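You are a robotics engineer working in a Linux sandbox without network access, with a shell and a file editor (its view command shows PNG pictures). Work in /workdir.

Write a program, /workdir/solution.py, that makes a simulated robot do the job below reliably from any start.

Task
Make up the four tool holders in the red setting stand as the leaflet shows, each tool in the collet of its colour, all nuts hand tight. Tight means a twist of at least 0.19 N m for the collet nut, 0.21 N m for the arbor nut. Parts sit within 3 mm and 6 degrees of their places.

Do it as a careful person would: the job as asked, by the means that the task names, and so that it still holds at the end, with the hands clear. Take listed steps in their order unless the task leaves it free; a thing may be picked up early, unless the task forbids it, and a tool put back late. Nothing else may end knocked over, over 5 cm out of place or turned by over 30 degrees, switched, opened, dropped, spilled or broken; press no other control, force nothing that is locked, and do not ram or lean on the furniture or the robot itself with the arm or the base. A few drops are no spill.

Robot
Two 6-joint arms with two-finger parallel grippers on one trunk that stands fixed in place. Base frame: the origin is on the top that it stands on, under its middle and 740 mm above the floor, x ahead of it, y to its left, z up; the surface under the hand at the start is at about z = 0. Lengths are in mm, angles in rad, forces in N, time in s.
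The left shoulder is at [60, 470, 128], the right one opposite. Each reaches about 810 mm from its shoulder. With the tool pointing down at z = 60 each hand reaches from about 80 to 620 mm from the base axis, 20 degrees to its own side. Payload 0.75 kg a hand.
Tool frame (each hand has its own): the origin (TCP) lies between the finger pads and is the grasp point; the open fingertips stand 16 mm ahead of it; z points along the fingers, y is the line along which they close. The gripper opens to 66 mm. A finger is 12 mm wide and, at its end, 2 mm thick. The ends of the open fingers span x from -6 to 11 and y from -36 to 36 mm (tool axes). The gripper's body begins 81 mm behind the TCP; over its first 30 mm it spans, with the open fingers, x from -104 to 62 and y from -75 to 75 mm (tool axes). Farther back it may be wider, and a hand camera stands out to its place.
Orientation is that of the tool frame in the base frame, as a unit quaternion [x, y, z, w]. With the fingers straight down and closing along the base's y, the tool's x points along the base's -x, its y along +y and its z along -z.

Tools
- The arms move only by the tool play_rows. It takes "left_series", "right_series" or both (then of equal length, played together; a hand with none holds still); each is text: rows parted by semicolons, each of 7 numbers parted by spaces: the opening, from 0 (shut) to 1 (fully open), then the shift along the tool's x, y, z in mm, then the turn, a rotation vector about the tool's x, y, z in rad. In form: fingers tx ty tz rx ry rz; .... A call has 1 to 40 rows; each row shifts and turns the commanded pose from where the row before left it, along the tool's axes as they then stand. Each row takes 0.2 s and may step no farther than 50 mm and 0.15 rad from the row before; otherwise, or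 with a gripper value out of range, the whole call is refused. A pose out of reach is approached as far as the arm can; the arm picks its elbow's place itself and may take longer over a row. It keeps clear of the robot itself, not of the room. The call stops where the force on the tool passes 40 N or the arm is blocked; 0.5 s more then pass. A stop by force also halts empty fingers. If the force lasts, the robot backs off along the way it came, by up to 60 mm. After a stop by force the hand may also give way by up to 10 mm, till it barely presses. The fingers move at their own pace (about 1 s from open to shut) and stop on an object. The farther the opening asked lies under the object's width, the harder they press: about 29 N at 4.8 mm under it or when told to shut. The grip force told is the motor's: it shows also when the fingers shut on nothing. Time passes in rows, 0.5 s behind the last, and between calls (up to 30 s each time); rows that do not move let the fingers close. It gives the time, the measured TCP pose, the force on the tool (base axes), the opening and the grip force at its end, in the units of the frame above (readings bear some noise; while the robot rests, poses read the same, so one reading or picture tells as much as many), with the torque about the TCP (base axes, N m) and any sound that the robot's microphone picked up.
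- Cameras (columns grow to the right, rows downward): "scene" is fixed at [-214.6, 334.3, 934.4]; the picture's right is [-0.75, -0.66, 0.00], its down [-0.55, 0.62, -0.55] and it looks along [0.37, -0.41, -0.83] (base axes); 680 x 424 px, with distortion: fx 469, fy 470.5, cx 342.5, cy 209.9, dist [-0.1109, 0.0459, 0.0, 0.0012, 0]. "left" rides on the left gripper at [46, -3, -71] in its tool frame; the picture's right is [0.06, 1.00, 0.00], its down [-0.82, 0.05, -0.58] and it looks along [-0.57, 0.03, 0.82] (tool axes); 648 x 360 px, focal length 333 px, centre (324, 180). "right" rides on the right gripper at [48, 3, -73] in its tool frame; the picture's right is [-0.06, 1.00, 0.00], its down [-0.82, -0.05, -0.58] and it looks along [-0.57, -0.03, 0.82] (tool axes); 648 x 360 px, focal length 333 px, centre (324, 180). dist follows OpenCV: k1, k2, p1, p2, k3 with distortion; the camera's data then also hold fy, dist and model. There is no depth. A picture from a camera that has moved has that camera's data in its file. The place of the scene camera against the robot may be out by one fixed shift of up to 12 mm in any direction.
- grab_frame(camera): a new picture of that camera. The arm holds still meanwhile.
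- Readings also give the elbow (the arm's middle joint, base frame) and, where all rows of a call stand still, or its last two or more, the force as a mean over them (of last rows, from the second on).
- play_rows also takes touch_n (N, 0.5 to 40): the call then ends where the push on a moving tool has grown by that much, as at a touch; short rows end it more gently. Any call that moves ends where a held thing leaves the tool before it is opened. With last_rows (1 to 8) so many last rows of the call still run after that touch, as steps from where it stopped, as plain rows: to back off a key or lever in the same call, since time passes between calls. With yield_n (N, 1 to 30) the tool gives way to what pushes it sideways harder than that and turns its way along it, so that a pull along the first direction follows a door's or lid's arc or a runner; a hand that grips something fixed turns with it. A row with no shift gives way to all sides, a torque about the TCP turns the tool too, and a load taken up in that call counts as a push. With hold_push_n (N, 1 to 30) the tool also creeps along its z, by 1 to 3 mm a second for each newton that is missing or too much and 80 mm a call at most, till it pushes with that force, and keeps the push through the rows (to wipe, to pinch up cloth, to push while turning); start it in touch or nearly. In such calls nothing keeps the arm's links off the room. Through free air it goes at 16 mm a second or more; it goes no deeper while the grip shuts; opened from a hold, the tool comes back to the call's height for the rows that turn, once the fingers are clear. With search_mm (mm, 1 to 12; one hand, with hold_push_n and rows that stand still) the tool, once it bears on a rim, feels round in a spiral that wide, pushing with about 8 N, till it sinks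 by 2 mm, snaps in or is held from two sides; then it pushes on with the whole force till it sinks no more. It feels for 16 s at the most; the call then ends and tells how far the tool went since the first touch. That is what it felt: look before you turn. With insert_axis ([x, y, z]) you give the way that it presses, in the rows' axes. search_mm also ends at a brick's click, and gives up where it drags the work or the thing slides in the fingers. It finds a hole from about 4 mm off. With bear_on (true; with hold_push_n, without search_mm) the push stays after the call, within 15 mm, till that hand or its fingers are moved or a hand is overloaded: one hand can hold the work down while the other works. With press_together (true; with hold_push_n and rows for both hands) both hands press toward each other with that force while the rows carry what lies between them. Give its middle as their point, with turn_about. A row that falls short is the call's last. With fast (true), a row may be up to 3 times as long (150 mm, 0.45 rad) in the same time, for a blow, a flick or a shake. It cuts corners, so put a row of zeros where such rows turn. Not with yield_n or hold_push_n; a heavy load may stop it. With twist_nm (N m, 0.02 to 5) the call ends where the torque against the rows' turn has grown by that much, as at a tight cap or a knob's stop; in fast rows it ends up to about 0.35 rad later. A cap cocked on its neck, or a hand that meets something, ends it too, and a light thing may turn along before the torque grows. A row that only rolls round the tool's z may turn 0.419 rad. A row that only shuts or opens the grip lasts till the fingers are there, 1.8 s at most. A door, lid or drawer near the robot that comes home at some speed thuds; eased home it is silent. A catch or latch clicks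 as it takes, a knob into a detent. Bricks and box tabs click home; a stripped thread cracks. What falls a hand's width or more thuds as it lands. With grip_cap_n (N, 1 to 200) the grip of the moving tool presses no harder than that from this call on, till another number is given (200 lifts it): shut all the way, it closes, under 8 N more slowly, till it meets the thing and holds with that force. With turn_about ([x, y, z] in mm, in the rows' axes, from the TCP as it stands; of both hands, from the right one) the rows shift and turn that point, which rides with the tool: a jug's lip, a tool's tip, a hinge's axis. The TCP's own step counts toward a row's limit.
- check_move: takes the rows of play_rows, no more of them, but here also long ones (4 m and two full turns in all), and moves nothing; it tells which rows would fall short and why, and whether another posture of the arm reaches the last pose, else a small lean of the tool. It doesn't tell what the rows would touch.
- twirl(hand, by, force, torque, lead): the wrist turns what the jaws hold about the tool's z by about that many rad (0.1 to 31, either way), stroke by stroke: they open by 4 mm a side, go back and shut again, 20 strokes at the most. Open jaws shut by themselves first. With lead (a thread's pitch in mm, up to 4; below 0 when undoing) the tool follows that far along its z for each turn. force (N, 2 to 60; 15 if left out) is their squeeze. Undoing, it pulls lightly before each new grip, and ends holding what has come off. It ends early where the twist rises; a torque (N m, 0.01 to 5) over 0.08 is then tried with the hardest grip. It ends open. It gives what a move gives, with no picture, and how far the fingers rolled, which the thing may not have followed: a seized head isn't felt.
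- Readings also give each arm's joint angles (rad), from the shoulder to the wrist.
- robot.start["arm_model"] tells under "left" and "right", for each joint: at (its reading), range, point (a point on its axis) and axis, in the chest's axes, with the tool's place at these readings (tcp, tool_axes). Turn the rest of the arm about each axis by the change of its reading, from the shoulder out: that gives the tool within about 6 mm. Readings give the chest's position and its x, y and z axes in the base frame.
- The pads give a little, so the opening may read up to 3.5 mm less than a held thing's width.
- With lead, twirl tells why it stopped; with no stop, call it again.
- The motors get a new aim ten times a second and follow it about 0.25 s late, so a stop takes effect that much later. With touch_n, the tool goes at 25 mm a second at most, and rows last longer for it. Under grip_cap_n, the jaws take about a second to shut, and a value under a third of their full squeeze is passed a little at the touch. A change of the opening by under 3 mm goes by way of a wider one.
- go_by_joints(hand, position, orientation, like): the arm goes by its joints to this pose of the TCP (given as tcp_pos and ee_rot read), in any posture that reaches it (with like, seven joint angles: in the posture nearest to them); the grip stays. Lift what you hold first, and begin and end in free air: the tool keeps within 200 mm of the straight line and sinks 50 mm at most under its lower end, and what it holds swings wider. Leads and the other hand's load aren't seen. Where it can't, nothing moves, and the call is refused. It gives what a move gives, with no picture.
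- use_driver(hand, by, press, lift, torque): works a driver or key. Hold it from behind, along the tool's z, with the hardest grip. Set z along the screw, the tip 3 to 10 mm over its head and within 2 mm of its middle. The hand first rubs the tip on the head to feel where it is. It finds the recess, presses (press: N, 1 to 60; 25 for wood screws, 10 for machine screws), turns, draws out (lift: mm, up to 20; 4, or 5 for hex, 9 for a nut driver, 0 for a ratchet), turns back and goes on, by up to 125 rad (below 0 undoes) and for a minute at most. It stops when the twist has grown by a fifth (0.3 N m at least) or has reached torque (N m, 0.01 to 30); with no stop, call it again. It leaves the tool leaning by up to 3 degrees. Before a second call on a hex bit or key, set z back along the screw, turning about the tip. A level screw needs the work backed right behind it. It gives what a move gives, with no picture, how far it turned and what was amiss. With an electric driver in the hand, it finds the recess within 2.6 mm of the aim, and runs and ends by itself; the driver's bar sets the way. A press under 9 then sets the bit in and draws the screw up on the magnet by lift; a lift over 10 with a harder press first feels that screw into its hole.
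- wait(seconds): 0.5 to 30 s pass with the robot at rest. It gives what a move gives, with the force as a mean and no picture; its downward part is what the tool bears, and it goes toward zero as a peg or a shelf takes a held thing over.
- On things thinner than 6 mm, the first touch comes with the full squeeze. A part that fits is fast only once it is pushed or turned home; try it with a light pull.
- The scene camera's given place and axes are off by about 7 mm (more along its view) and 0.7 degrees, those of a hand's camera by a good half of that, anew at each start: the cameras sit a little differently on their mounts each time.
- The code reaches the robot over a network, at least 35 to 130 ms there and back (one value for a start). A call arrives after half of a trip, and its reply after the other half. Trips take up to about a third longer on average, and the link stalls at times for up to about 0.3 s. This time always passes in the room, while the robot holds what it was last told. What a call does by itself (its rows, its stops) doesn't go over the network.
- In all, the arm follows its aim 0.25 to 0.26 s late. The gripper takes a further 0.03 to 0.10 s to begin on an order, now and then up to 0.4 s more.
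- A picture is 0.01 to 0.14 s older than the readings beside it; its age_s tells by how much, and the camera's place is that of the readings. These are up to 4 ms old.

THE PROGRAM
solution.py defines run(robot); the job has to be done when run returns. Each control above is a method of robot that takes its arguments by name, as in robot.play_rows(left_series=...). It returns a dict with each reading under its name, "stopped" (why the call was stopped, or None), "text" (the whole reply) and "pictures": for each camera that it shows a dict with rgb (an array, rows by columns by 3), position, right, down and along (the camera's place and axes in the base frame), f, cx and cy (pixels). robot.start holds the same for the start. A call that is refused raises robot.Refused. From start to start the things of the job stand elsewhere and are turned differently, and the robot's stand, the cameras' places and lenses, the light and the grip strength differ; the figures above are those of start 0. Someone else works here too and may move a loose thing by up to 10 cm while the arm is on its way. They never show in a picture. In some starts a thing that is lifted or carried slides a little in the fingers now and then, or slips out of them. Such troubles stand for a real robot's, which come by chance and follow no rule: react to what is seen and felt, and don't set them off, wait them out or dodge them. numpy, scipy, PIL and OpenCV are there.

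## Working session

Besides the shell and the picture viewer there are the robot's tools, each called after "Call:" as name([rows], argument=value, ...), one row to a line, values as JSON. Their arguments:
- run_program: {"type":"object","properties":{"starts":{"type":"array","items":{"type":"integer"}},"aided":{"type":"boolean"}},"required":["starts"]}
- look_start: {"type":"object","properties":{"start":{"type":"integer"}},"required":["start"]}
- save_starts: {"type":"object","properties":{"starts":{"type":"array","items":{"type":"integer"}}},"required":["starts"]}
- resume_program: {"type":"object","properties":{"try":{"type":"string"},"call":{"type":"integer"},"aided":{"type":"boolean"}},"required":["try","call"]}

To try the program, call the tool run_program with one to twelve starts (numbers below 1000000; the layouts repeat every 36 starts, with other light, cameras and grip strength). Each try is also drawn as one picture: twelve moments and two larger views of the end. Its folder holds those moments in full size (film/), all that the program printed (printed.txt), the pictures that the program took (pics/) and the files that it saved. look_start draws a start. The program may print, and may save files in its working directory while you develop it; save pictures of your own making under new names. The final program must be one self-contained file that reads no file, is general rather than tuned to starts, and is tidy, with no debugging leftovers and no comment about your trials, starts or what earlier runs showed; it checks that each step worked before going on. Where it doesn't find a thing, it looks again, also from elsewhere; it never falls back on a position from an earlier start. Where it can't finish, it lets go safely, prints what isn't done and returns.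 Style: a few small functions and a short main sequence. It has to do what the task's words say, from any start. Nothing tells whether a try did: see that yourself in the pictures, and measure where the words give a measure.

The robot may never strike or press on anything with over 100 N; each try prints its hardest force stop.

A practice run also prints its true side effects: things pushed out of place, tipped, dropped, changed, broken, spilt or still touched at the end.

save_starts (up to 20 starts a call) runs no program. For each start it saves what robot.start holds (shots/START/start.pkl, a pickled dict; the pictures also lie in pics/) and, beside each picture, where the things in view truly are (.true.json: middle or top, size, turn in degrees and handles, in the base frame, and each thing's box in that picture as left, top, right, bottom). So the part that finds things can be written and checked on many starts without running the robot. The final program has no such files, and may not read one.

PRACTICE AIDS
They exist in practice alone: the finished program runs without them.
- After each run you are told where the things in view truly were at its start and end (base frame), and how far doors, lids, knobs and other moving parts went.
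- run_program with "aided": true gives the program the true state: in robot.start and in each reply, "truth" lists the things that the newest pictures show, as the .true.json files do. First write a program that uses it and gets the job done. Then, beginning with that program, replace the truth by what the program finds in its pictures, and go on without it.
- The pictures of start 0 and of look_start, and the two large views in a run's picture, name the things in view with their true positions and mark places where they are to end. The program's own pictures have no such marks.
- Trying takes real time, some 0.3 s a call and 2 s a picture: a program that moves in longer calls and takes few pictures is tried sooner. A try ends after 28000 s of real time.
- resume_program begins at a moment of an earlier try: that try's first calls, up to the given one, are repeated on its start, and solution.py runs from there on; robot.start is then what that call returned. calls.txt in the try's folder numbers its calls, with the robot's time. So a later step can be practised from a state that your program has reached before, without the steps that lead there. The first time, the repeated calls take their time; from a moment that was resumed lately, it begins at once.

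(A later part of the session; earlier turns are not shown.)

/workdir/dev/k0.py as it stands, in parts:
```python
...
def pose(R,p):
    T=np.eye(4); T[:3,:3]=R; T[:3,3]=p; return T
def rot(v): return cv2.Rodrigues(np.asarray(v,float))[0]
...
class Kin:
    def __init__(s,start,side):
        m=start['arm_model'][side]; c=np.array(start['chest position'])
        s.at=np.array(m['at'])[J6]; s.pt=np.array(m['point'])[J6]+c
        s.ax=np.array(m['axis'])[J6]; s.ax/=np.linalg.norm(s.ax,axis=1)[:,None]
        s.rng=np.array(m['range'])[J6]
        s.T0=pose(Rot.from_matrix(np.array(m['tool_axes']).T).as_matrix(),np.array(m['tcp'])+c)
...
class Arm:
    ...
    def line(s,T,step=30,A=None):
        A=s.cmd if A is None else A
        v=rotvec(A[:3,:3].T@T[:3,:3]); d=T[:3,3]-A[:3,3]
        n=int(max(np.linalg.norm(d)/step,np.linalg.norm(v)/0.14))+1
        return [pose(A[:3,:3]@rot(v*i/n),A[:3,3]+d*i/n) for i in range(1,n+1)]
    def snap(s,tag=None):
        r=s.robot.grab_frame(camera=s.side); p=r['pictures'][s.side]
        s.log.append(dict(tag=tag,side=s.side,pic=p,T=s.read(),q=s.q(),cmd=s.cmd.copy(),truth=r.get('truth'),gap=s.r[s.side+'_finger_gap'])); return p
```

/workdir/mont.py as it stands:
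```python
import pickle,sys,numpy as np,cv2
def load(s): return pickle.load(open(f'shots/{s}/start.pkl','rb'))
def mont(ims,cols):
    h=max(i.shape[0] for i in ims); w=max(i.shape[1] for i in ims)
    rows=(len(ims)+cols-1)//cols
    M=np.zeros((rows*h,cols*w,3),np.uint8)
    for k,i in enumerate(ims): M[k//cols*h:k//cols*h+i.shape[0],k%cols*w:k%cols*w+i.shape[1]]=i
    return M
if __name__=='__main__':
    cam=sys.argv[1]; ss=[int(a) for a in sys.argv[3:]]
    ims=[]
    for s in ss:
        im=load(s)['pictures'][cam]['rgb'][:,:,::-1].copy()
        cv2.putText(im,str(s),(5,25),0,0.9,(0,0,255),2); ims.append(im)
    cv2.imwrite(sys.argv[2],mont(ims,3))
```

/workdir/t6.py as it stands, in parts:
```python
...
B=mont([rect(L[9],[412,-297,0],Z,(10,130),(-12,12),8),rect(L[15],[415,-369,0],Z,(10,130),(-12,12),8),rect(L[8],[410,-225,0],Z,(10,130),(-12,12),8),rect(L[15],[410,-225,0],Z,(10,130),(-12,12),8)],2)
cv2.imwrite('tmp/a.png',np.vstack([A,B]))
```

Call:
run_program(starts=[0,1,2,3])

```text
start 0: the program ran to its end; ended at 35 s after 39 calls; force stops 0; side effects: none; picture: runs/009_start0/film.png
truly, at the start (base frame, mm): collet chuck middle [167.0, 158.0, 22.0], turned -90.0 degrees; yellow collet middle [491.0, -497.0, 17.0], turned -177.0 degrees; drill middle [415.0, -369.0, 56.0], turned -88.0 degrees; collet chuck middle [185.0, 236.0, 22.0], turned 129.0 degrees; blue collet middle [502.0, -370.0, 17.0], turned 143.0 degrees; reamer middle [410.0, -225.0, 58.0], turned -88.0 degrees; collet chuck middle [376.0, -5.0, 20.0], turned 145.0 degrees; green collet middle [438.0, -116.0, 17.0], turned -142.0 degrees; end mill middle [412.0, -297.0, 50.0], turned -88.0 degrees; brush arbor middle [373.0, 217.0, 23.0], turned -111.0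 degrees; spacer sleeve middle [206.0, -205.0, 32.0], turned -88.0 degrees; deburring brush middle [208.0, -275.0, 31.0], turned -88.0 degrees; brush washer middle [211.0, -348.0, 29.0], turned -88.0 degrees; collet nut middle [356.0, -210.0, 35.0], turned 162.0 degrees; collet nut middle [293.0, -302.0, 35.0], turned -88.0 degrees; collet nut middle [307.0, -393.0, 35.0], turned -164.0 degrees
truly, at the end (base frame, mm): collet chuck middle [167.0, 158.0, 22.0], turned -90.0 degrees; yellow collet middle [491.0, -497.0, 17.0], turned -177.0 degrees; drill middle [415.0, -369.0, 56.0], turned -88.0 degrees; collet chuck middle [185.0, 236.0, 22.0], turned 129.0 degrees; collet chuck middle [376.0, -5.0, 20.0], turned 145.0 degrees; green collet middle [438.0, -116.0, 17.0], turned -142.0 degrees; end mill middle [412.0, -297.0, 50.0], turned -88.0 degrees; brush arbor middle [373.0, 217.0, 23.0], turned -111.0 degrees; spacer sleeve middle [206.0, -205.0, 32.0], turned -88.0 degrees; deburring brush middle [208.0, -275.0, 31.0], turned -88.0 degrees; brush washer middle [211.0, -348.0, 29.0], turned -88.0 degrees; collet nut middle [356.0, -210.0, 35.0], turned 162.0 degrees; collet nut middle [293.0, -302.0, 35.0], turned -88.0 degrees; collet nut middle [307.0, -393.0, 35.0], turned -164.0 degrees; arbor nut middle [214.0, -407.0, 31.0], turned -88.0 degrees; collet board middle [305.0, -301.0, 12.0], turned -88.0 degrees
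   4.9   8.6] [1002  300 1295    5 1578 1004]
 20 [15.6 27.4  2.9 18.4 17.7 17.6] [1011  311 1285   19 1590 1012]
 30 [27.9 38.3 13.5 23.3 29.1 30. ] [1023  321 1272   26 1602 1025]
 27 [28.  39.1 15.3 23.3 30.2 30.1] [1023  323 1271   26 1602 1025]
 24 [27.5 39.2 15.5 24.4 28.6 29.6] [1023  323 1271   26 1602 1025]
 21 [26.3 39.5 16.  25.  19.8 28.3] [1021  323 1271   26 1592 1023]
 18 [23.8 39.1 14.4 20.5 18.4 25.8] [1019  323 1272   21 1590 1021]
 15 [20.  38.7 13.4 20.3 17.9 22. ] [1016  323 1272   21 1590 1016]
 12 [19.1 39.4  7.3 11.3 10.2 19. ] [1014  323 1279   12 1581 1014]
  9 [14.7 38.   2.2 11.1  6.6 14.5] [1011  323 1283   12 1580 1011]
  6 [10.3 38.2  5.1 11.   9.4 10.2] [1005  321 1283   12 1580 1007]
  3 [ 9.6 37.1  4.2  3.8  9.7 11.6] [1004  319 1283    3 1581 1005]
  0 [ 4.1 33.7  1.5  2.3  5.   6.1] [ 998  318 1285    3 1578 1000]
 -3 [ 2.7 25.  -6.2 -5.7 -4.   4.7] [ 998  309 1292   -5 1569  998]
 -6 [-0.1 23.5 -7.5 -3.  -4.3  2. ] [ 995  307 1293   -3 1569  995]
 -9 [-4.3 20.9 -9.3 -4.8 -4.6 -2.2] [ 990  305 1295   -3 1567  990]
 -6 [-4.3 20.9 -9.3 -4.8 -4.6 -2.2] [ 990  304 1297   -3 1567  990]
 -3 [-4.8 21.  -9.1 -3.7 -6.2 -2.7] [ 990  304 1297   -3 1566  990]
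  0 [ -4.4  19.3 -11.7  -2.6  -8.7  -2.3] [ 991  304 1297   -2 1566  991]
  3 [-2.7 21.4 -9.1  0.4  5.6 -0.7] [ 993  304 1297    2 1578  993]
  6 [  1.8  20.1 -10.4   0.6   5.6   3.8] [ 997  304 1297    2 1578  998]
  9 [  3.5  19.6 -10.5   8.9   4.2   7.4] [ 998  304 1297   10 1578 1000]
 12 [ 5.6 20.7 -3.9 13.  14.5  9.6] [1000  304 1292   12 1585 1004]
 15 [ 8.6 20.2 -4.7 13.1 14.2 12.5] [1004  304 1292   12 1587 1007]
 18 [13.8 22.7 -2.7 13.3 13.7 17.7] [1009  305 1290   12 1587 1011]
 18 [14.3 26.9  2.2 15.7 18.1 18.3] [1011  311 1283   16 1592 1012]
 18 [14.4 27.2  3.  15.7 18.6 18.4] [1011  311 1281   16 1592 1012]
 18 [14.6 27.5  3.5 15.7 18.7 18.6] [1011  311 1281   16 1592 1012]
-30 [-26.5   1.8 -28.  -28.3 -27.3 -19.7] [ 969  284 1314  -28 1545  976]
  0 [ -2.6   6.6 -19.5  -2.6  -3.8  -8.6] [ 993  291 1306   -2 1569  984]
 30 [28.  31.9  3.  27.4 18.3 25.9] [1023  316 1281   30 1593 1019]
  0 [ 6.2 31.4 -0.7  0.1  1.1  6.2] [1002  314 1288    0 1573 1000]
-30 [-29.    2.3 -26.5 -24.5 -21.4 -24.4] [ 965  286 1312  -23 1552  969]
  0 [ -2.4   2.4 -23.9  -1.5  -5.8  -2.4] [ 993  286 1309    0 1567  991]
 30 [24.8 36.8 10.7 29.3 29.4 24.9] [1019  319 1276   30 1600 1018]
  0 [ 1.1 28.  -3.6  5.5  0.6  3.1] [ 997  311 1290    7 1573  998]
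[ 1.2 26.6 -4.3 -0.1  2.4  3.2]

start 1: the program ran to its end; ended at 39 s after 39 calls; force stops 0; side effects: none; picture: runs/009_start1/film.png
truly, at the start (base frame, mm): collet chuck middle [354.0, 326.0, 22.0], turned 114.0 degrees; yellow collet middle [165.0, -159.0, 17.0], turned -92.0 degrees; drill middle [435.0, -464.0, 56.0], turned -90.0 degrees; collet chuck middle [216.0, 7.0, 22.0], turned -85.0 degrees; blue collet middle [511.0, -454.0, 17.0], turned 13.0 degrees; reamer middle [435.0, -320.0, 58.0], turned -90.0 degrees; collet chuck middle [403.0, 3.0, 20.0], turned 42.0 degrees; green collet middle [392.0, -564.0, 17.0], turned -131.0 degrees; end mill middle [435.0, -392.0, 50.0], turned -90.0 degrees; brush arbor middle [77.0, 214.0, 22.0], turned 165.0 degrees; spacer sleeve middle [232.0, -292.0, 32.0], turned -90.0 degrees; deburring brush middle [242.0, -355.0, 31.0], turned 163.0 degrees; brush washer middle [232.0, -435.0, 29.0], turned -90.0 degrees; collet nut middle [369.0, -310.0, 35.0], turned 139.0 degrees; collet nut middle [315.0, -392.0, 35.0], turned -90.0 degrees; collet nut middle [294.0, -484.0, 35.0], turned 151.0 degrees
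truly, at the end (base frame, mm): collet chuck middle [354.0, 326.0, 22.0], turned 114.0 degrees; yellow collet middle [165.0, -159.0, 17.0], turned -92.0 degrees; drill middle [435.0, -464.0, 56.0], turned -90.0 degrees; collet chuck middle [216.0, 7.0, 22.0], turned -85.0 degrees; collet chuck middle [403.0, 3.0, 20.0], turned 42.0 degrees; green collet middle [392.0, -564.0, 17.0], turned -131.0 degrees; brush arbor middle [77.0, 214.0, 22.0], turned 165.0 degrees; spacer sleeve middle [232.0, -292.0, 32.0], turned -90.0 degrees; deburring brush middle [242.0, -355.0, 31.0], turned 163.0 degrees; brush washer middle [232.0, -435.0, 29.0], turned -90.0 degrees; collet nut middle [369.0, -310.0, 35.0], turned 139.0 degrees; collet nut middle [315.0, -392.0, 35.0], turned -90.0 degrees; collet nut middle [294.0, -484.0, 35.0], turned 151.0 degrees; arbor nut middle [232.0, -494.0, 31.0], turned -90.0 degrees; holder carrier middle [223.0, 261.0, 40.0], turned -97.0 degrees; tool leaflet middle [570.0, 56.0, 133.0], turned -81.0 degrees
3  295 1293    9 1578 1000]
 20 [ 1.2 19.9 -2.2 12.  18.7 17.2] [ 997  304 1290   12 1590 1012]
 30 [ 2.  33.2 17.9 16.5 37.5 30.3] [ 997  316 1269   17 1609 1025]
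 27 [ 1.3 34.  19.1 18.1 38.9 29.6] [ 997  318 1269   17 1611 1025]
 24 [ 1.6 32.8 17.  17.5 35.3 29.8] [ 997  318 1267   19 1609 1025]
 21 [ 1.2 35.1 18.7 15.2 30.8 29.3] [ 997  318 1269   16 1600 1025]
 18 [ 0.8 34.7 17.5 14.5 27.3 28.9] [ 997  318 1271   16 1599 1023]
 15 [ 0.3 33.5  4.1 16.4 11.8 18.2] [ 997  316 1283   16 1583 1014]
 12 [ 1.  32.7  2.3 10.9 12.  18.9] [ 997  316 1285   12 1585 1012]
  9 [ 1.2 33.   3.1  9.8 14.2 15.1] [ 997  316 1285   10 1585 1011]
  6 [ 0.8 33.2  3.6  7.8 13.6  4.7] [ 997  316 1285    9 1585 1000]
  3 [ 0.1 31.4  0.   5.5  8.   4. ] [ 995  314 1286    7 1580  997]
  0 [ 0.9 29.5 -2.3  0.5  4.2  4.9] [ 995  312 1288    2 1576  997]
 -3 [ 0.3 28.5 -3.5  1.6  2.4  4.2] [ 995  311 1292    2 1573  997]
 -6 [ 0.1 26.9 -6.2 -4.5 -0.3  4.2] [ 995  311 1292   -3 1573  997]
 -9 [ -6.   18.  -14.9  -5.9 -12.9  -1.9] [ 990  302 1300   -5 1560  993]
 -6 [ -5.4  16.9 -16.3 -10.3  -6.5  -1.2] [ 990  300 1302   -9 1566  991]
 -3 [ -5.9  14.8 -18.7  -7.6  -7.4  -1.8] [ 990  300 1302   -5 1567  991]
  0 [ -2.9  15.5 -17.   -4.2  -4.2  -0.9] [ 993  300 1302   -3 1569  995]
  3 [ -0.6  16.4 -10.4  -0.1   6.4   1.4] [ 995  300 1297    0 1578  995]
  6 [  3.1  16.4 -10.1   1.1   5.1   5.1] [ 998  300 1297    2 1578 1000]
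  9 [ 3.7 15.2 -9.2  5.6  7.6  7.7] [ 998  300 1293    7 1583 1002]
 12 [ 3.5 15.9 -7.9  7.3  9.3  9.4] [1000  300 1293    7 1583 1005]
 15 [ 4.4 17.5 -4.5  9.  12.2 10.4] [1000  300 1292    9 1585 1007]
 18 [ 4.1 21.6  2.7 13.6 22.9 14.2] [1000  304 1286   14 1592 1009]
 18 [ 4.1 21.6  2.7 13.6 22.9 14.2] [1000  304 1286   14 1593 1009]
 18 [ 4.2 21.9  3.2 13.7 23.1 14.3] [1000  305 1285   14 1593 1009]
 18 [ 4.2 21.9  3.2 13.7 23.1 14.3] [1000  305 1285   14 1593 1009]
-30 [-29.    4.8 -17.8 -26.2 -16.3 -22.5] [ 967  290 1304  -26 1557  972]
  0 [ -3.3   6.7 -12.6  -6.    0.7 -11.2] [ 991  290 1300   -3 1571  984]
 30 [ 2.  34.4 25.1 19.2 42.8 30.4] [ 998  318 1260   19 1616 1025]
  0 [ 0.2 34.4 13.7  3.4 14.7  8.3] [ 995  318 1272    5 1588 1004]
-30 [-27.9   4.2 -23.1 -26.2 -21.  -25.3] [ 967  288 1309  -26 1553  969]
  0 [ -3.2   4.6 -22.4  -5.9  -7.   -5.1] [ 991  288 1309   -3 1564  988]
 30 [ 5.1 32.2 17.2 15.9 35.  29.3] [1000  316 1267   17 1609 1023]
  0 [ 2.1 31.7  3.9  2.2  9.4  4.1] [ 997  314 1283    3 1580  998]
[ 0.7 28.  -0.6  3.3  6.9  2.6]

start 2: the program ran to its end; ended at 36 s after 39 calls; force stops 0; side effects: none; picture: runs/009_start2/film.png
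truly, at the start (base frame, mm): collet chuck middle [500.0, 308.0, 22.0], turned 32.0 degrees; yellow collet middle [408.0, 54.0, 17.0], turned 147.0 degrees; drill middle [453.0, -317.0, 56.0], turned -90.0 degrees; collet chuck middle [184.0, 298.0, 22.0], turned 112.0 degrees; blue collet middle [156.0, -295.0, 17.0], turned 151.0 degrees; reamer middle [453.0, -173.0, 58.0], turned -90.0 degrees; collet chuck middle [171.0, 90.0, 22.0], turned 73.0 degrees; green collet middle [442.0, -17.0, 17.0], turned -168.0 degrees; end mill middle [453.0, -245.0, 50.0], turned -90.0 degrees; brush arbor middle [375.0, 237.0, 22.0], turned -54.0 degrees; spacer sleeve middle [389.0, -206.0, 32.0], turned 102.0 degrees; deburring brush middle [250.0, -215.0, 31.0], turned -90.0 degrees; brush washer middle [250.0, -288.0, 29.0], turned -90.0 degrees; collet nut middle [333.0, -173.0, 35.0], turned -90.0 degrees; collet nut middle [326.0, -255.0, 35.0], turned -77.0 degrees; collet nut middle [333.0, -317.0, 35.0], turned -90.0 degrees
truly, at the end (base frame, mm): collet chuck middle [500.0, 308.0, 22.0], turned 32.0 degrees; yellow collet middle [408.0, 54.0, 17.0], turned 147.0 degrees; drill middle [453.0, -317.0, 56.0], turned -90.0 degrees; collet chuck middle [184.0, 298.0, 22.0], turned 112.0 degrees; blue collet middle [156.0, -295.0, 17.0], turned 151.0 degrees; reamer middle [453.0, -173.0, 58.0], turned -90.0 degrees; collet chuck middle [171.0, 90.0, 22.0], turned 73.0 degrees; green collet middle [442.0, -17.0, 17.0], turned -168.0 degrees; end mill middle [453.0, -245.0, 50.0], turned -90.0 degrees; brush arbor middle [375.0, 237.0, 22.0], turned -54.0 degrees; spacer sleeve middle [389.0, -206.0, 32.0], turned 102.0 degrees; deburring brush middle [250.0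, -215.0, 31.0], turned -90.0 degrees; brush washer middle [250.0, -288.0, 29.0], turned -90.0 degrees; collet nut middle [333.0, -173.0, 35.0], turned -90.0 degrees; collet nut middle [326.0, -255.0, 35.0], turned -77.0 degrees; collet nut middle [333.0, -317.0, 35.0], turned -90.0 degrees
   5 1587 1004]
 20 [15.2 28.6  7.8 17.8 18.6 17.2] [1012  312 1279   16 1590 1014]
 30 [27.2 36.8 16.8 28.8 32.7 29.4] [1023  319 1271   30 1604 1025]
 27 [26.6 38.7 19.1 27.1 32.  28.8] [1023  321 1269   26 1602 1025]
 24 [27.3 38.  17.7 25.4 30.3 29.5] [1023  321 1269   26 1602 1025]
 21 [27.3 38.  17.8 21.  30.  29.5] [1023  321 1271   23 1600 1025]
 18 [24.1 37.8 17.2 20.8 29.7 26.3] [1019  321 1269   21 1600 1021]
 15 [23.3 37.8 15.8 16.  20.7 25.3] [1019  321 1271   16 1592 1019]
 12 [18.8 38.1 17.  15.8 21.7 18.8] [1014  321 1272   16 1592 1014]
  9 [17.5 36.1 11.4  8.9 13.9 15.4] [1012  319 1274   10 1587 1011]
  6 [12.5 37.4 11.7  9.4 15.7 12.4] [1009  319 1276   10 1587 1007]
  3 [10.7 35.1  1.9  2.   8.4  8.7] [1005  318 1285    5 1580 1004]
  0 [ 6.  33.   1.1  3.   8.   6. ] [1000  316 1286    3 1580  998]
 -3 [  5.   23.6 -11.5  -3.4  -3.9   3. ] [1000  307 1299   -3 1567  998]
 -6 [  1.2  24.1 -11.6  -3.5  -4.6  -0.7] [ 997  307 1299   -3 1567  995]
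 -9 [ -0.6  18.8 -13.4  -9.7  -9.9  -2.4] [ 995  302 1300  -10 1560  993]
 -6 [ -0.5  18.3 -14.2  -9.1  -7.4  -2.3] [ 995  302 1300   -9 1564  993]
 -3 [ -0.1  17.9 -15.5  -9.1  -8.3  -2. ] [ 995  302 1300   -9 1566  993]
  0 [ -0.1  17.8 -13.   -8.   -0.2  -2. ] [ 995  302 1299   -7 1573  993]
  3 [ -0.5  18.1 -10.5   3.7   2.4  -0.6] [ 995  302 1297    3 1574  993]
  6 [  0.4  17.6 -10.9   2.1   1.4   0.3] [ 995  302 1297    3 1574  995]
  9 [ 4.7 17.7 -5.9  4.5 10.2  6.7] [1000  302 1292    7 1583 1000]
 12 [ 6.4 19.9 -2.6  5.6  9.6  8.3] [1002  304 1288    7 1583 1002]
 15 [ 9.4 22.4 -1.6  9.2 10.2 13.4] [1005  307 1286   10 1585 1007]
 18 [12.1 23.1 -0.7 14.3 13.6 16. ] [1009  307 1286   14 1587 1011]
 18 [12.2 23.4 -0.2 14.3 13.7 16.2] [1009  307 1286   14 1587 1011]
 18 [12.5 23.5  0.3 14.3 14.1 16.5] [1009  307 1285   14 1587 1011]
 18 [12.6 23.8  0.8 14.3 14.3 16.6] [1009  307 1285   14 1587 1011]
-30 [-23.2   2.9 -24.9 -26.7 -24.2 -20.6] [ 972  286 1311  -24 1550  972]
  0 [ -2.3   4.5 -18.9  -5.3  -0.6  -4.3] [ 993  288 1307   -3 1571  990]
 30 [25.3 35.4  9.8 25.2 25.1 25.4] [1019  319 1278   28 1597 1021]
  0 [ 5.4 38.4 10.9  1.3 11.3  9.4] [1000  319 1278    2 1581 1004]
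-30 [-27.4  -0.2 -35.  -29.5 -30.6 -22.5] [ 967  283 1321  -28 1539  970]
  0 [ -5.5   8.3 -18.2  -5.9  -6.5  -3.4] [ 990  291 1304   -5 1567  990]
 30 [27.  39.8 20.  24.2 32.6 23.2] [1021  323 1267   24 1604 1016]
  0 [ 1.7 32.2  2.   3.9  8.   1.7] [ 997  314 1286    5 1580  995]
[ 0.4 30.1 -1.1  1.1  7.5  0.4]

start 3: the program ran to its end; ended at 36 s after 39 calls; force stops 0; side effects: none; picture: runs/009_start3/film.png
truly, at the start (base frame, mm): collet chuck middle [423.0, 271.0, 22.0], turned -147.0 degrees; yellow collet middle [371.0, -28.0, 17.0], turned 0.0 degrees; drill middle [443.0, -275.0, 56.0], turned -91.0 degrees; collet chuck middle [312.0, 593.0, 23.0], turned 34.0 degrees; blue collet middle [598.0, -166.0, 17.0], turned -53.0 degrees; reamer middle [446.0, -131.0, 58.0], turned -91.0 degrees; collet chuck middle [441.0, 147.0, 22.0], turned 132.0 degrees; green collet middle [476.0, -368.0, 17.0], turned -62.0 degrees; end mill middle [444.0, -203.0, 50.0], turned -91.0 degrees; brush arbor middle [194.0, 233.0, 22.0], turned -72.0 degrees; spacer sleeve middle [222.0, -112.0, 32.0], turned -7.0 degrees; deburring brush middle [242.0, -169.0, 31.0], turned -91.0 degrees; brush washer middle [241.0, -242.0, 29.0], turned -91.0 degrees; collet nut middle [326.0, -129.0, 35.0], turned -91.0 degrees; collet nut middle [324.0, -201.0, 35.0], turned -91.0 degrees; collet nut middle [300.0, -280.0, 35.0], turned 28.0 degrees
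truly, at the end (base frame, mm): collet chuck middle [423.0, 271.0, 22.0], turned -147.0 degrees; yellow collet middle [371.0, -28.0, 17.0], turned 0.0 degrees; drill middle [443.0, -275.0, 56.0], turned -91.0 degrees; collet chuck middle [312.0, 593.0, 23.0], turned 34.0 degrees; blue collet middle [598.0, -166.0, 17.0], turned -53.0 degrees; reamer middle [446.0, -131.0, 58.0], turned -91.0 degrees; collet chuck middle [441.0, 147.0, 22.0], turned 132.0 degrees; green collet middle [476.0, -368.0, 17.0], turned -62.0 degrees; end mill middle [444.0, -203.0, 50.0], turned -91.0 degrees; brush arbor middle [194.0, 233.0, 22.0], turned -72.0 degrees; spacer sleeve middle [222.0, -112.0, 32.0], turned -7.0 degrees; deburring brush middle [242.0, -169.0, 31.0], turned -91.0 degrees; brush washer middle [241.0, -242.0, 29.0], turned -91.0 degrees; collet nut middle [326.0, -129.0, 35.0], turned -91.0 degrees; collet nut middle [324.0, -201.0, 35.0], turned -91.0 degrees; collet nut middle [300.0, -280.0, 35.0], turned 28.0 degrees
 1292    7 1576  997]
 20 [15.3 28.1 -4.8 18.8 12.1  9.1] [1011  312 1292   19 1585 1005]
 30 [27.8 34.2  7.3 24.3 25.4 27.8] [1023  318 1279   26 1597 1023]
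 27 [27.9 33.9  8.6 24.3 27.  28. ] [1023  318 1278   26 1600 1023]
 24 [27.5 34.3  9.7 23.  22.2 29.6] [1023  318 1278   24 1593 1023]
 21 [27.4 35.3 11.3 23.  22.7 29.4] [1023  318 1278   24 1593 1023]
 18 [21.2 34.8 10.1 22.7 22.2 23.2] [1016  318 1276   23 1595 1019]
 15 [17.6 33.7  8.3 19.6 15.1 21.5] [1012  318 1276   21 1588 1016]
 12 [13.  34.1  8.9 19.4 15.4 17. ] [1009  318 1276   21 1588 1012]
  9 [12.2 35.6  5.  11.5  7.4 16.1] [1007  318 1283   12 1578 1011]
  6 [ 8.3 34.5  1.3 10.4  6.5 14.2] [1004  318 1285   12 1578 1009]
  3 [ 6.6 31.9  0.2  2.4  5.4  6.6] [1002  316 1286    3 1578 1000]
  0 [ 4.3 31.3 -0.4  2.2  5.5  2.3] [1000  316 1286    3 1578  997]
 -3 [  2.8  22.8 -12.2  -1.3  -7.2   0.8] [ 998  305 1299   -2 1564  997]
 -6 [ -0.3  23.  -11.9  -1.4  -7.1  -2.3] [ 995  305 1299   -2 1564  993]
 -9 [ -4.6  21.5 -12.8  -9.3  -9.3  -6.4] [ 991  304 1300  -10 1562  990]
 -6 [ -4.4  21.3 -13.9  -9.2  -2.9  -6.3] [ 991  304 1300   -7 1569  990]
 -3 [ -4.1  20.9 -14.3  -7.6  -9.1  -5.9] [ 991  304 1300   -5 1564  990]
  0 [ -4.4  21.2 -12.6  -4.7  -1.1  -4.4] [ 991  304 1300   -3 1571  990]
  3 [-1.1 20.7 -9.9 -0.7  7.1 -3.1] [ 995  304 1297    0 1580  991]
  6 [  3.6  19.6 -11.4  -0.6   6.7  -0.4] [ 998  304 1297    0 1580  995]
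  9 [ 4.5 21.3 -8.   3.9  8.9  0.5] [1000  304 1297    5 1580  995]
 12 [ 6.9 20.  -9.2  7.8  6.7  2.8] [1002  304 1297    7 1580  997]
 15 [11.3 20.2 -7.6  9.6  9.2  5.2] [1007  304 1293   10 1581 1000]
 18 [11.2 21.5 -3.6 19.2 15.6  9.2] [1007  305 1288   19 1590 1004]
 18 [11.6 21.6 -3.4 19.2 15.6  9.5] [1007  305 1288   19 1590 1004]
 18 [12.4 21.1 -3.7 17.6 14.7 10.4] [1007  305 1288   19 1590 1004]
 18 [12.5 21.4 -3.3 17.6 14.8 10.5] [1007  307 1286   19 1590 1004]
-30 [-30.    3.9 -24.2 -27.8 -23.  -23.3] [ 965  286 1312  -26 1548  970]
  0 [ -2.7   7.6 -16.   -3.7   0.3  -8.7] [ 991  291 1302   -2 1573  984]
 30 [27.  39.  15.5 23.  30.6 19.1] [1021  323 1271   24 1604 1014]
  0 [ 0.8 34.6  3.9  3.9  7.5  4.7] [ 997  318 1283    5 1580 1000]
-30 [-29.9   2.1 -29.5 -29.5 -27.7 -27.1] [ 965  286 1312  -30 1548  967]
  0 [ -3.5   7.5 -15.4  -3.8   0.9  -9.5] [ 991  291 1302   -2 1574  986]
 30 [24.4 36.8 12.5 24.7 30.9 20.5] [1019  319 1274   26 1602 1014]
  0 [-1.9 34.4  5.2  5.4 10.1  0. ] [ 993  318 1281    7 1581  993]
[-2.6 32.5  3.4  5.4 10.2 -2.7]
```

```bash
cd /workdir; ls -ld --time-style=full-iso runs/009*/printed.txt runs/009*/solution.py
```

```text
-rw-r--r-- 1 agent agent 2602 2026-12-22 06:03:13.224081383 +0000 runs/009_start0/printed.txt
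-rw-r--r-- 1 agent agent 3510 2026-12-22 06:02:41.680356391 +0000 runs/009_start0/solution.py
-rw-r--r-- 1 agent agent 2608 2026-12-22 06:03:19.222800106 +0000 runs/009_start1/printed.txt
-rw-r--r-- 1 agent agent 3510 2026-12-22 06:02:40.840466820 +0000 runs/009_start1/solution.py
-rw-r--r-- 1 agent agent 2626 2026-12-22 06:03:12.722937964 +0000 runs/009_start2/printed.txt
-rw-r--r-- 1 agent agent 3510 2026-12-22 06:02:39.470375700 +0000 runs/009_start2/solution.py
-rw-r--r-- 1 agent agent 2614 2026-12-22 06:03:16.210799979 +0000 runs/009_start3/printed.txt
-rw-r--r-- 1 agent agent 3510 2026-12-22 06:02:42.410937943 +0000 runs/009_start3/solution.py
```

```bash
cd /workdir
cat > t8.py <<'E'
import sys; sys.path.insert(0,'dev')
from k0 import *
np.set_printoptions(suppress=True,linewidth=200,precision=3)
for s in (0,5):
  st=pickle.load(open(f'shots/{s}/start.pkl','rb'))
  for side in('left','right'):
    K=Kin(st,side); T=np.eye(4); print(side)
    for a,p,d in zip(K.ax,K.pt,-K.at):
        if s==0: print('  ',T[:3,:3]@a,T[:3,:3]@p+T[:3,3])
        R=rot(a*d); T=T@pose(R,p-R@p)
    print((T@K.T0)[:3].ravel())
P=[]
for s in range(36):
    st=pickle.load(open(f'shots/{s}/start.pkl','rb')); P.append(st['left_tcp_pos']+st['right_tcp_pos']+st['chest position'])
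P=np.array(P); print(P.min(0),P.max(0))
# orthographic views from the scene camera
from mont import mont
ims=[]
for s in range(36):
    p=pickle.load(open(f'shots/{s}/start.pkl','rb'))['pictures']['scene']
    y,x=np.meshgrid(np.arange(700,-800,-4.7),np.arange(750,-50,-4.7)); X=np.stack([x,y,0*x+10],-1)-p['position']
    P=X@np.array([p['right'],p['down'],p['along']]).T; n=P[...,:2]/P[...,2:]; r2=(n**2).sum(-1,keepdims=True); n=n*(1+p['dist'][0]*r2+p['dist'][1]*r2**2)
    im=cv2.remap(p['rgb'],(n[...,0]*p['f']+p['cx']).astype('f4'),(n[...,1]*p['fy']+p['cy']).astype('f4'),1)[...,::-1].copy()
    cv2.line(im,(149,0),(149,170),(255,0,255),1); cv2.line(im,(0,53),(320,53),(255,0,255),1);cv2.line(im,(0,96),(320,96),(255,255,0),1); cv2.putText(im,str(s),(2,15),0,0.6,(0,0,255),2); ims.append(im)
cv2.imwrite('tmp/a.png',mont(ims,6))
E
python3 t8.py
```

```text
left
   [ 0.  0. -1.] [ 60.  470.   79.8]
   [-0.  1.  0.] [ 60.  470.  127.8]
   [-0.  1. -0.] [119.522 470.021 427.863]
   [ 0.  0. -1.] [119.499 469.933 627.86 ]
   [-0.  1.  0.] [119.537 469.96  727.844]
   [ 0.  0. -1.] [119.541 469.959 832.57 ]
[  1.      0.001  -0.001 119.375  -0.001   1.     -0.    469.943   0.001   0.      1.    927.591]
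right
   [0. 0. 1.] [  60.  -470.    79.8]
   [0. 1. 0.] [  60.  -470.   127.8]
   [ 0.  1. -0.] [ 119.559 -470.025  427.802]
   [ 0. -0.  1.] [ 119.52  -470.016  627.848]
   [0. 1. 0.] [ 119.593 -470.004  727.79 ]
   [ 0. -0.  1.] [ 119.606 -470.019  832.513]
[   1.      -0.001   -0.001  119.549    0.001    1.      -0.    -469.978    0.001    0.       1.     927.533]
left
[  1.      0.001  -0.001 119.314  -0.001   1.     -0.    469.922   0.001   0.      1.    927.904]
right
[   1.      -0.001   -0.001  119.402    0.001    1.      -0.    -470.164    0.001    0.       1.     927.897]
[ 266.8   21.6  242.8  264.3 -470.1  242.8   -0.2   -0.2  127.8] [406.8 471.7 322.4 395.3 -13.3 332.    0.2   0.1 128.1]
```

View /workdir/tmp/a.png

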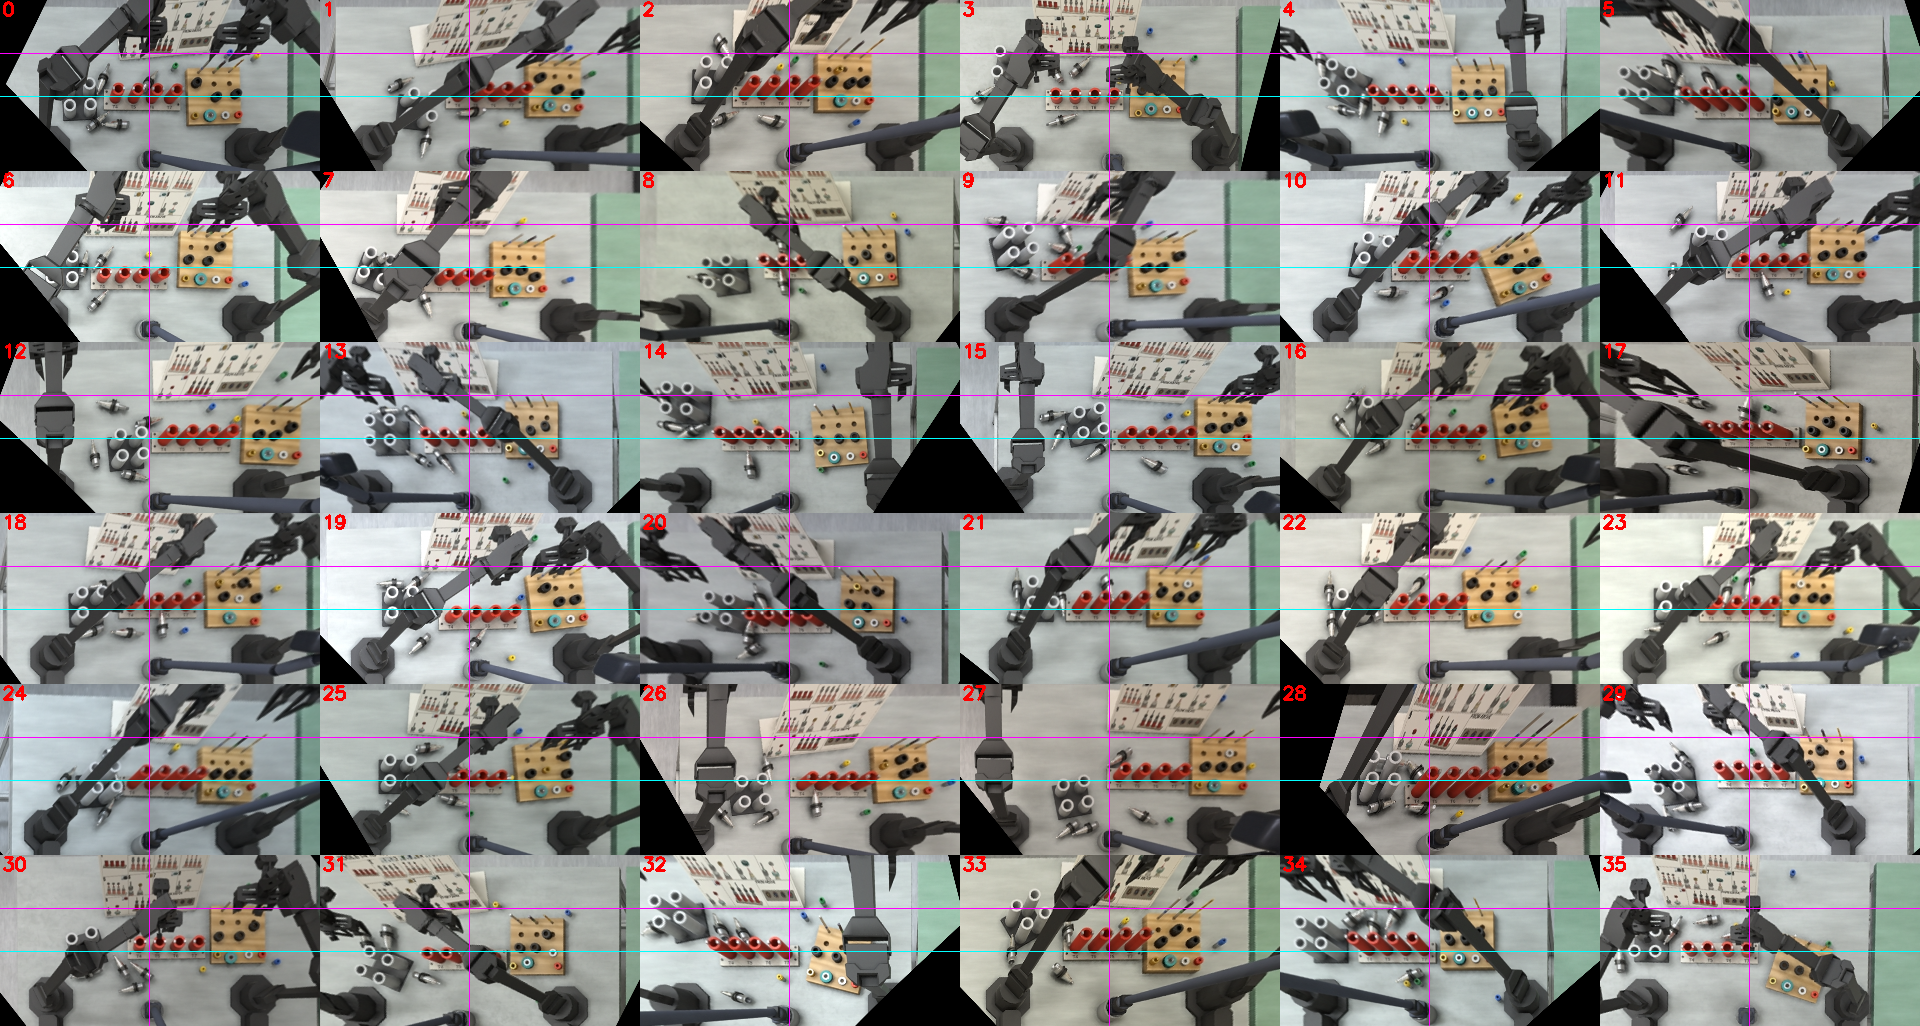

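```bash
cd /workdir; ls; cat dev/k0.py
```

```text
crop.py
dev
last.sh
mont.py
pics
rect.py
runs
shots
showlog.py
solution.py
start0
t1.py
t2.py
t3.py
t4.py
t5.py
t6.py
t7.py
t8.py
tmp
truths.py
import numpy as np, cv2, pickle, time
from scipy.spatial.transform import Rotation as Rot
J6=[0,1,3,4,5,6]
def pose(R,p):
    T=np.eye(4); T[:3,:3]=R; T[:3,3]=p; return T
def rot(v): return cv2.Rodrigues(np.asarray(v,float))[0]
def rotvec(R): return Rot.from_matrix(R).as_rotvec()
def inv(T): return pose(T[:3,:3].T,-T[:3,:3].T@T[:3,3])
DOWN=np.diag([-1.,1,-1])
def ori(yaw=0,pitch=0,roll=0):
    return rot([0,0,np.radians(yaw)])@rot([0,-np.radians(pitch),0])@DOWN@rot([0,0,np.radians(roll)])
class Kin:
    def __init__(s,start,side):
        m=start['arm_model'][side]; c=np.array(start['chest position'])
        s.at=np.array(m['at'])[J6]; s.pt=np.array(m['point'])[J6]+c
        s.ax=np.array(m['axis'])[J6]; s.ax/=np.linalg.norm(s.ax,axis=1)[:,None]
        s.rng=np.array(m['range'])[J6]
        s.T0=pose(Rot.from_matrix(np.array(m['tool_axes']).T).as_matrix(),np.array(m['tcp'])+c)
    def fk(s,q,jac=False):
        T=np.eye(4); A=[];P=[]
        for a,p,d in zip(s.ax,s.pt,q-s.at):
            A.append(T[:3,:3]@a); P.append(T[:3,:3]@p+T[:3,3])
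            R=rot(a*d); T=T@pose(R,p-R@p)
        T=T@s.T0
        if not jac: return T
        A=np.array(A);P=np.array(P)
        return T,np.vstack([np.cross(A,T[:3,3]-P).T,A.T])
    def ik(s,T,q):
        q=np.array(q,float)
        W=np.array([1,1,1,200,200,200.])
        for i in range(60):
            F,J=s.fk(q,True)
            e=np.r_[T[:3,3]-F[:3,3],rotvec(T[:3,:3]@F[:3,:3].T)]*W
            if np.linalg.norm(e)<1e-3: break
            J=J*W[:,None]
            d=np.linalg.solve(J.T@J+np.eye(6)*1,J.T@e); q+=d*min(1,0.3/np.abs(d).max())
        return q,np.linalg.norm(e)
class Arm:
    def __init__(s,robot,side):
        s.robot=robot; s.side=side; s.k=Kin(robot.start,side); s.r=robot.start; s.grip=1.; s.cmd=s.read(); s.log=[]
    def read(s): return pose(Rot.from_quat(s.r[s.side+'_ee_rot']).as_matrix(),s.r[s.side+'_tcp_pos'])
    def q(s): return np.array(s.r[s.side+'_joint angles'])[J6]
    def go(s,T):
        s.r=s.robot.go_by_joints(hand=s.side,position=list(T[:3,3]),orientation=list(Rot.from_matrix(T[:3,:3]).as_quat())); s.cmd=T.copy()
    def play(s,Ts,**kw):
        rows=[]
        for T in Ts:
            D=inv(s.cmd)@T; rows.append(' '.join('%.5f'%v for v in [s.grip,*D[:3,3],*rotvec(D[:3,:3])])); s.cmd=T.copy()
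        for i in range(0,len(rows),40):
            s.r=s.robot.play_rows(**{s.side+'_series':';'.join(rows[i:i+40])},**kw)
    def line(s,T,step=30,A=None):
        A=s.cmd if A is None else A
        v=rotvec(A[:3,:3].T@T[:3,:3]); d=T[:3,3]-A[:3,3]
        n=int(max(np.linalg.norm(d)/step,np.linalg.norm(v)/0.14))+1
        return [pose(A[:3,:3]@rot(v*i/n),A[:3,3]+d*i/n) for i in range(1,n+1)]
    def snap(s,tag=None):
        r=s.robot.grab_frame(camera=s.side); p=r['pictures'][s.side]
        s.log.append(dict(tag=tag,side=s.side,pic=p,T=s.read(),q=s.q(),cmd=s.cmd.copy(),truth=r.get('truth'),gap=s.r[s.side+'_finger_gap'])); return p
```

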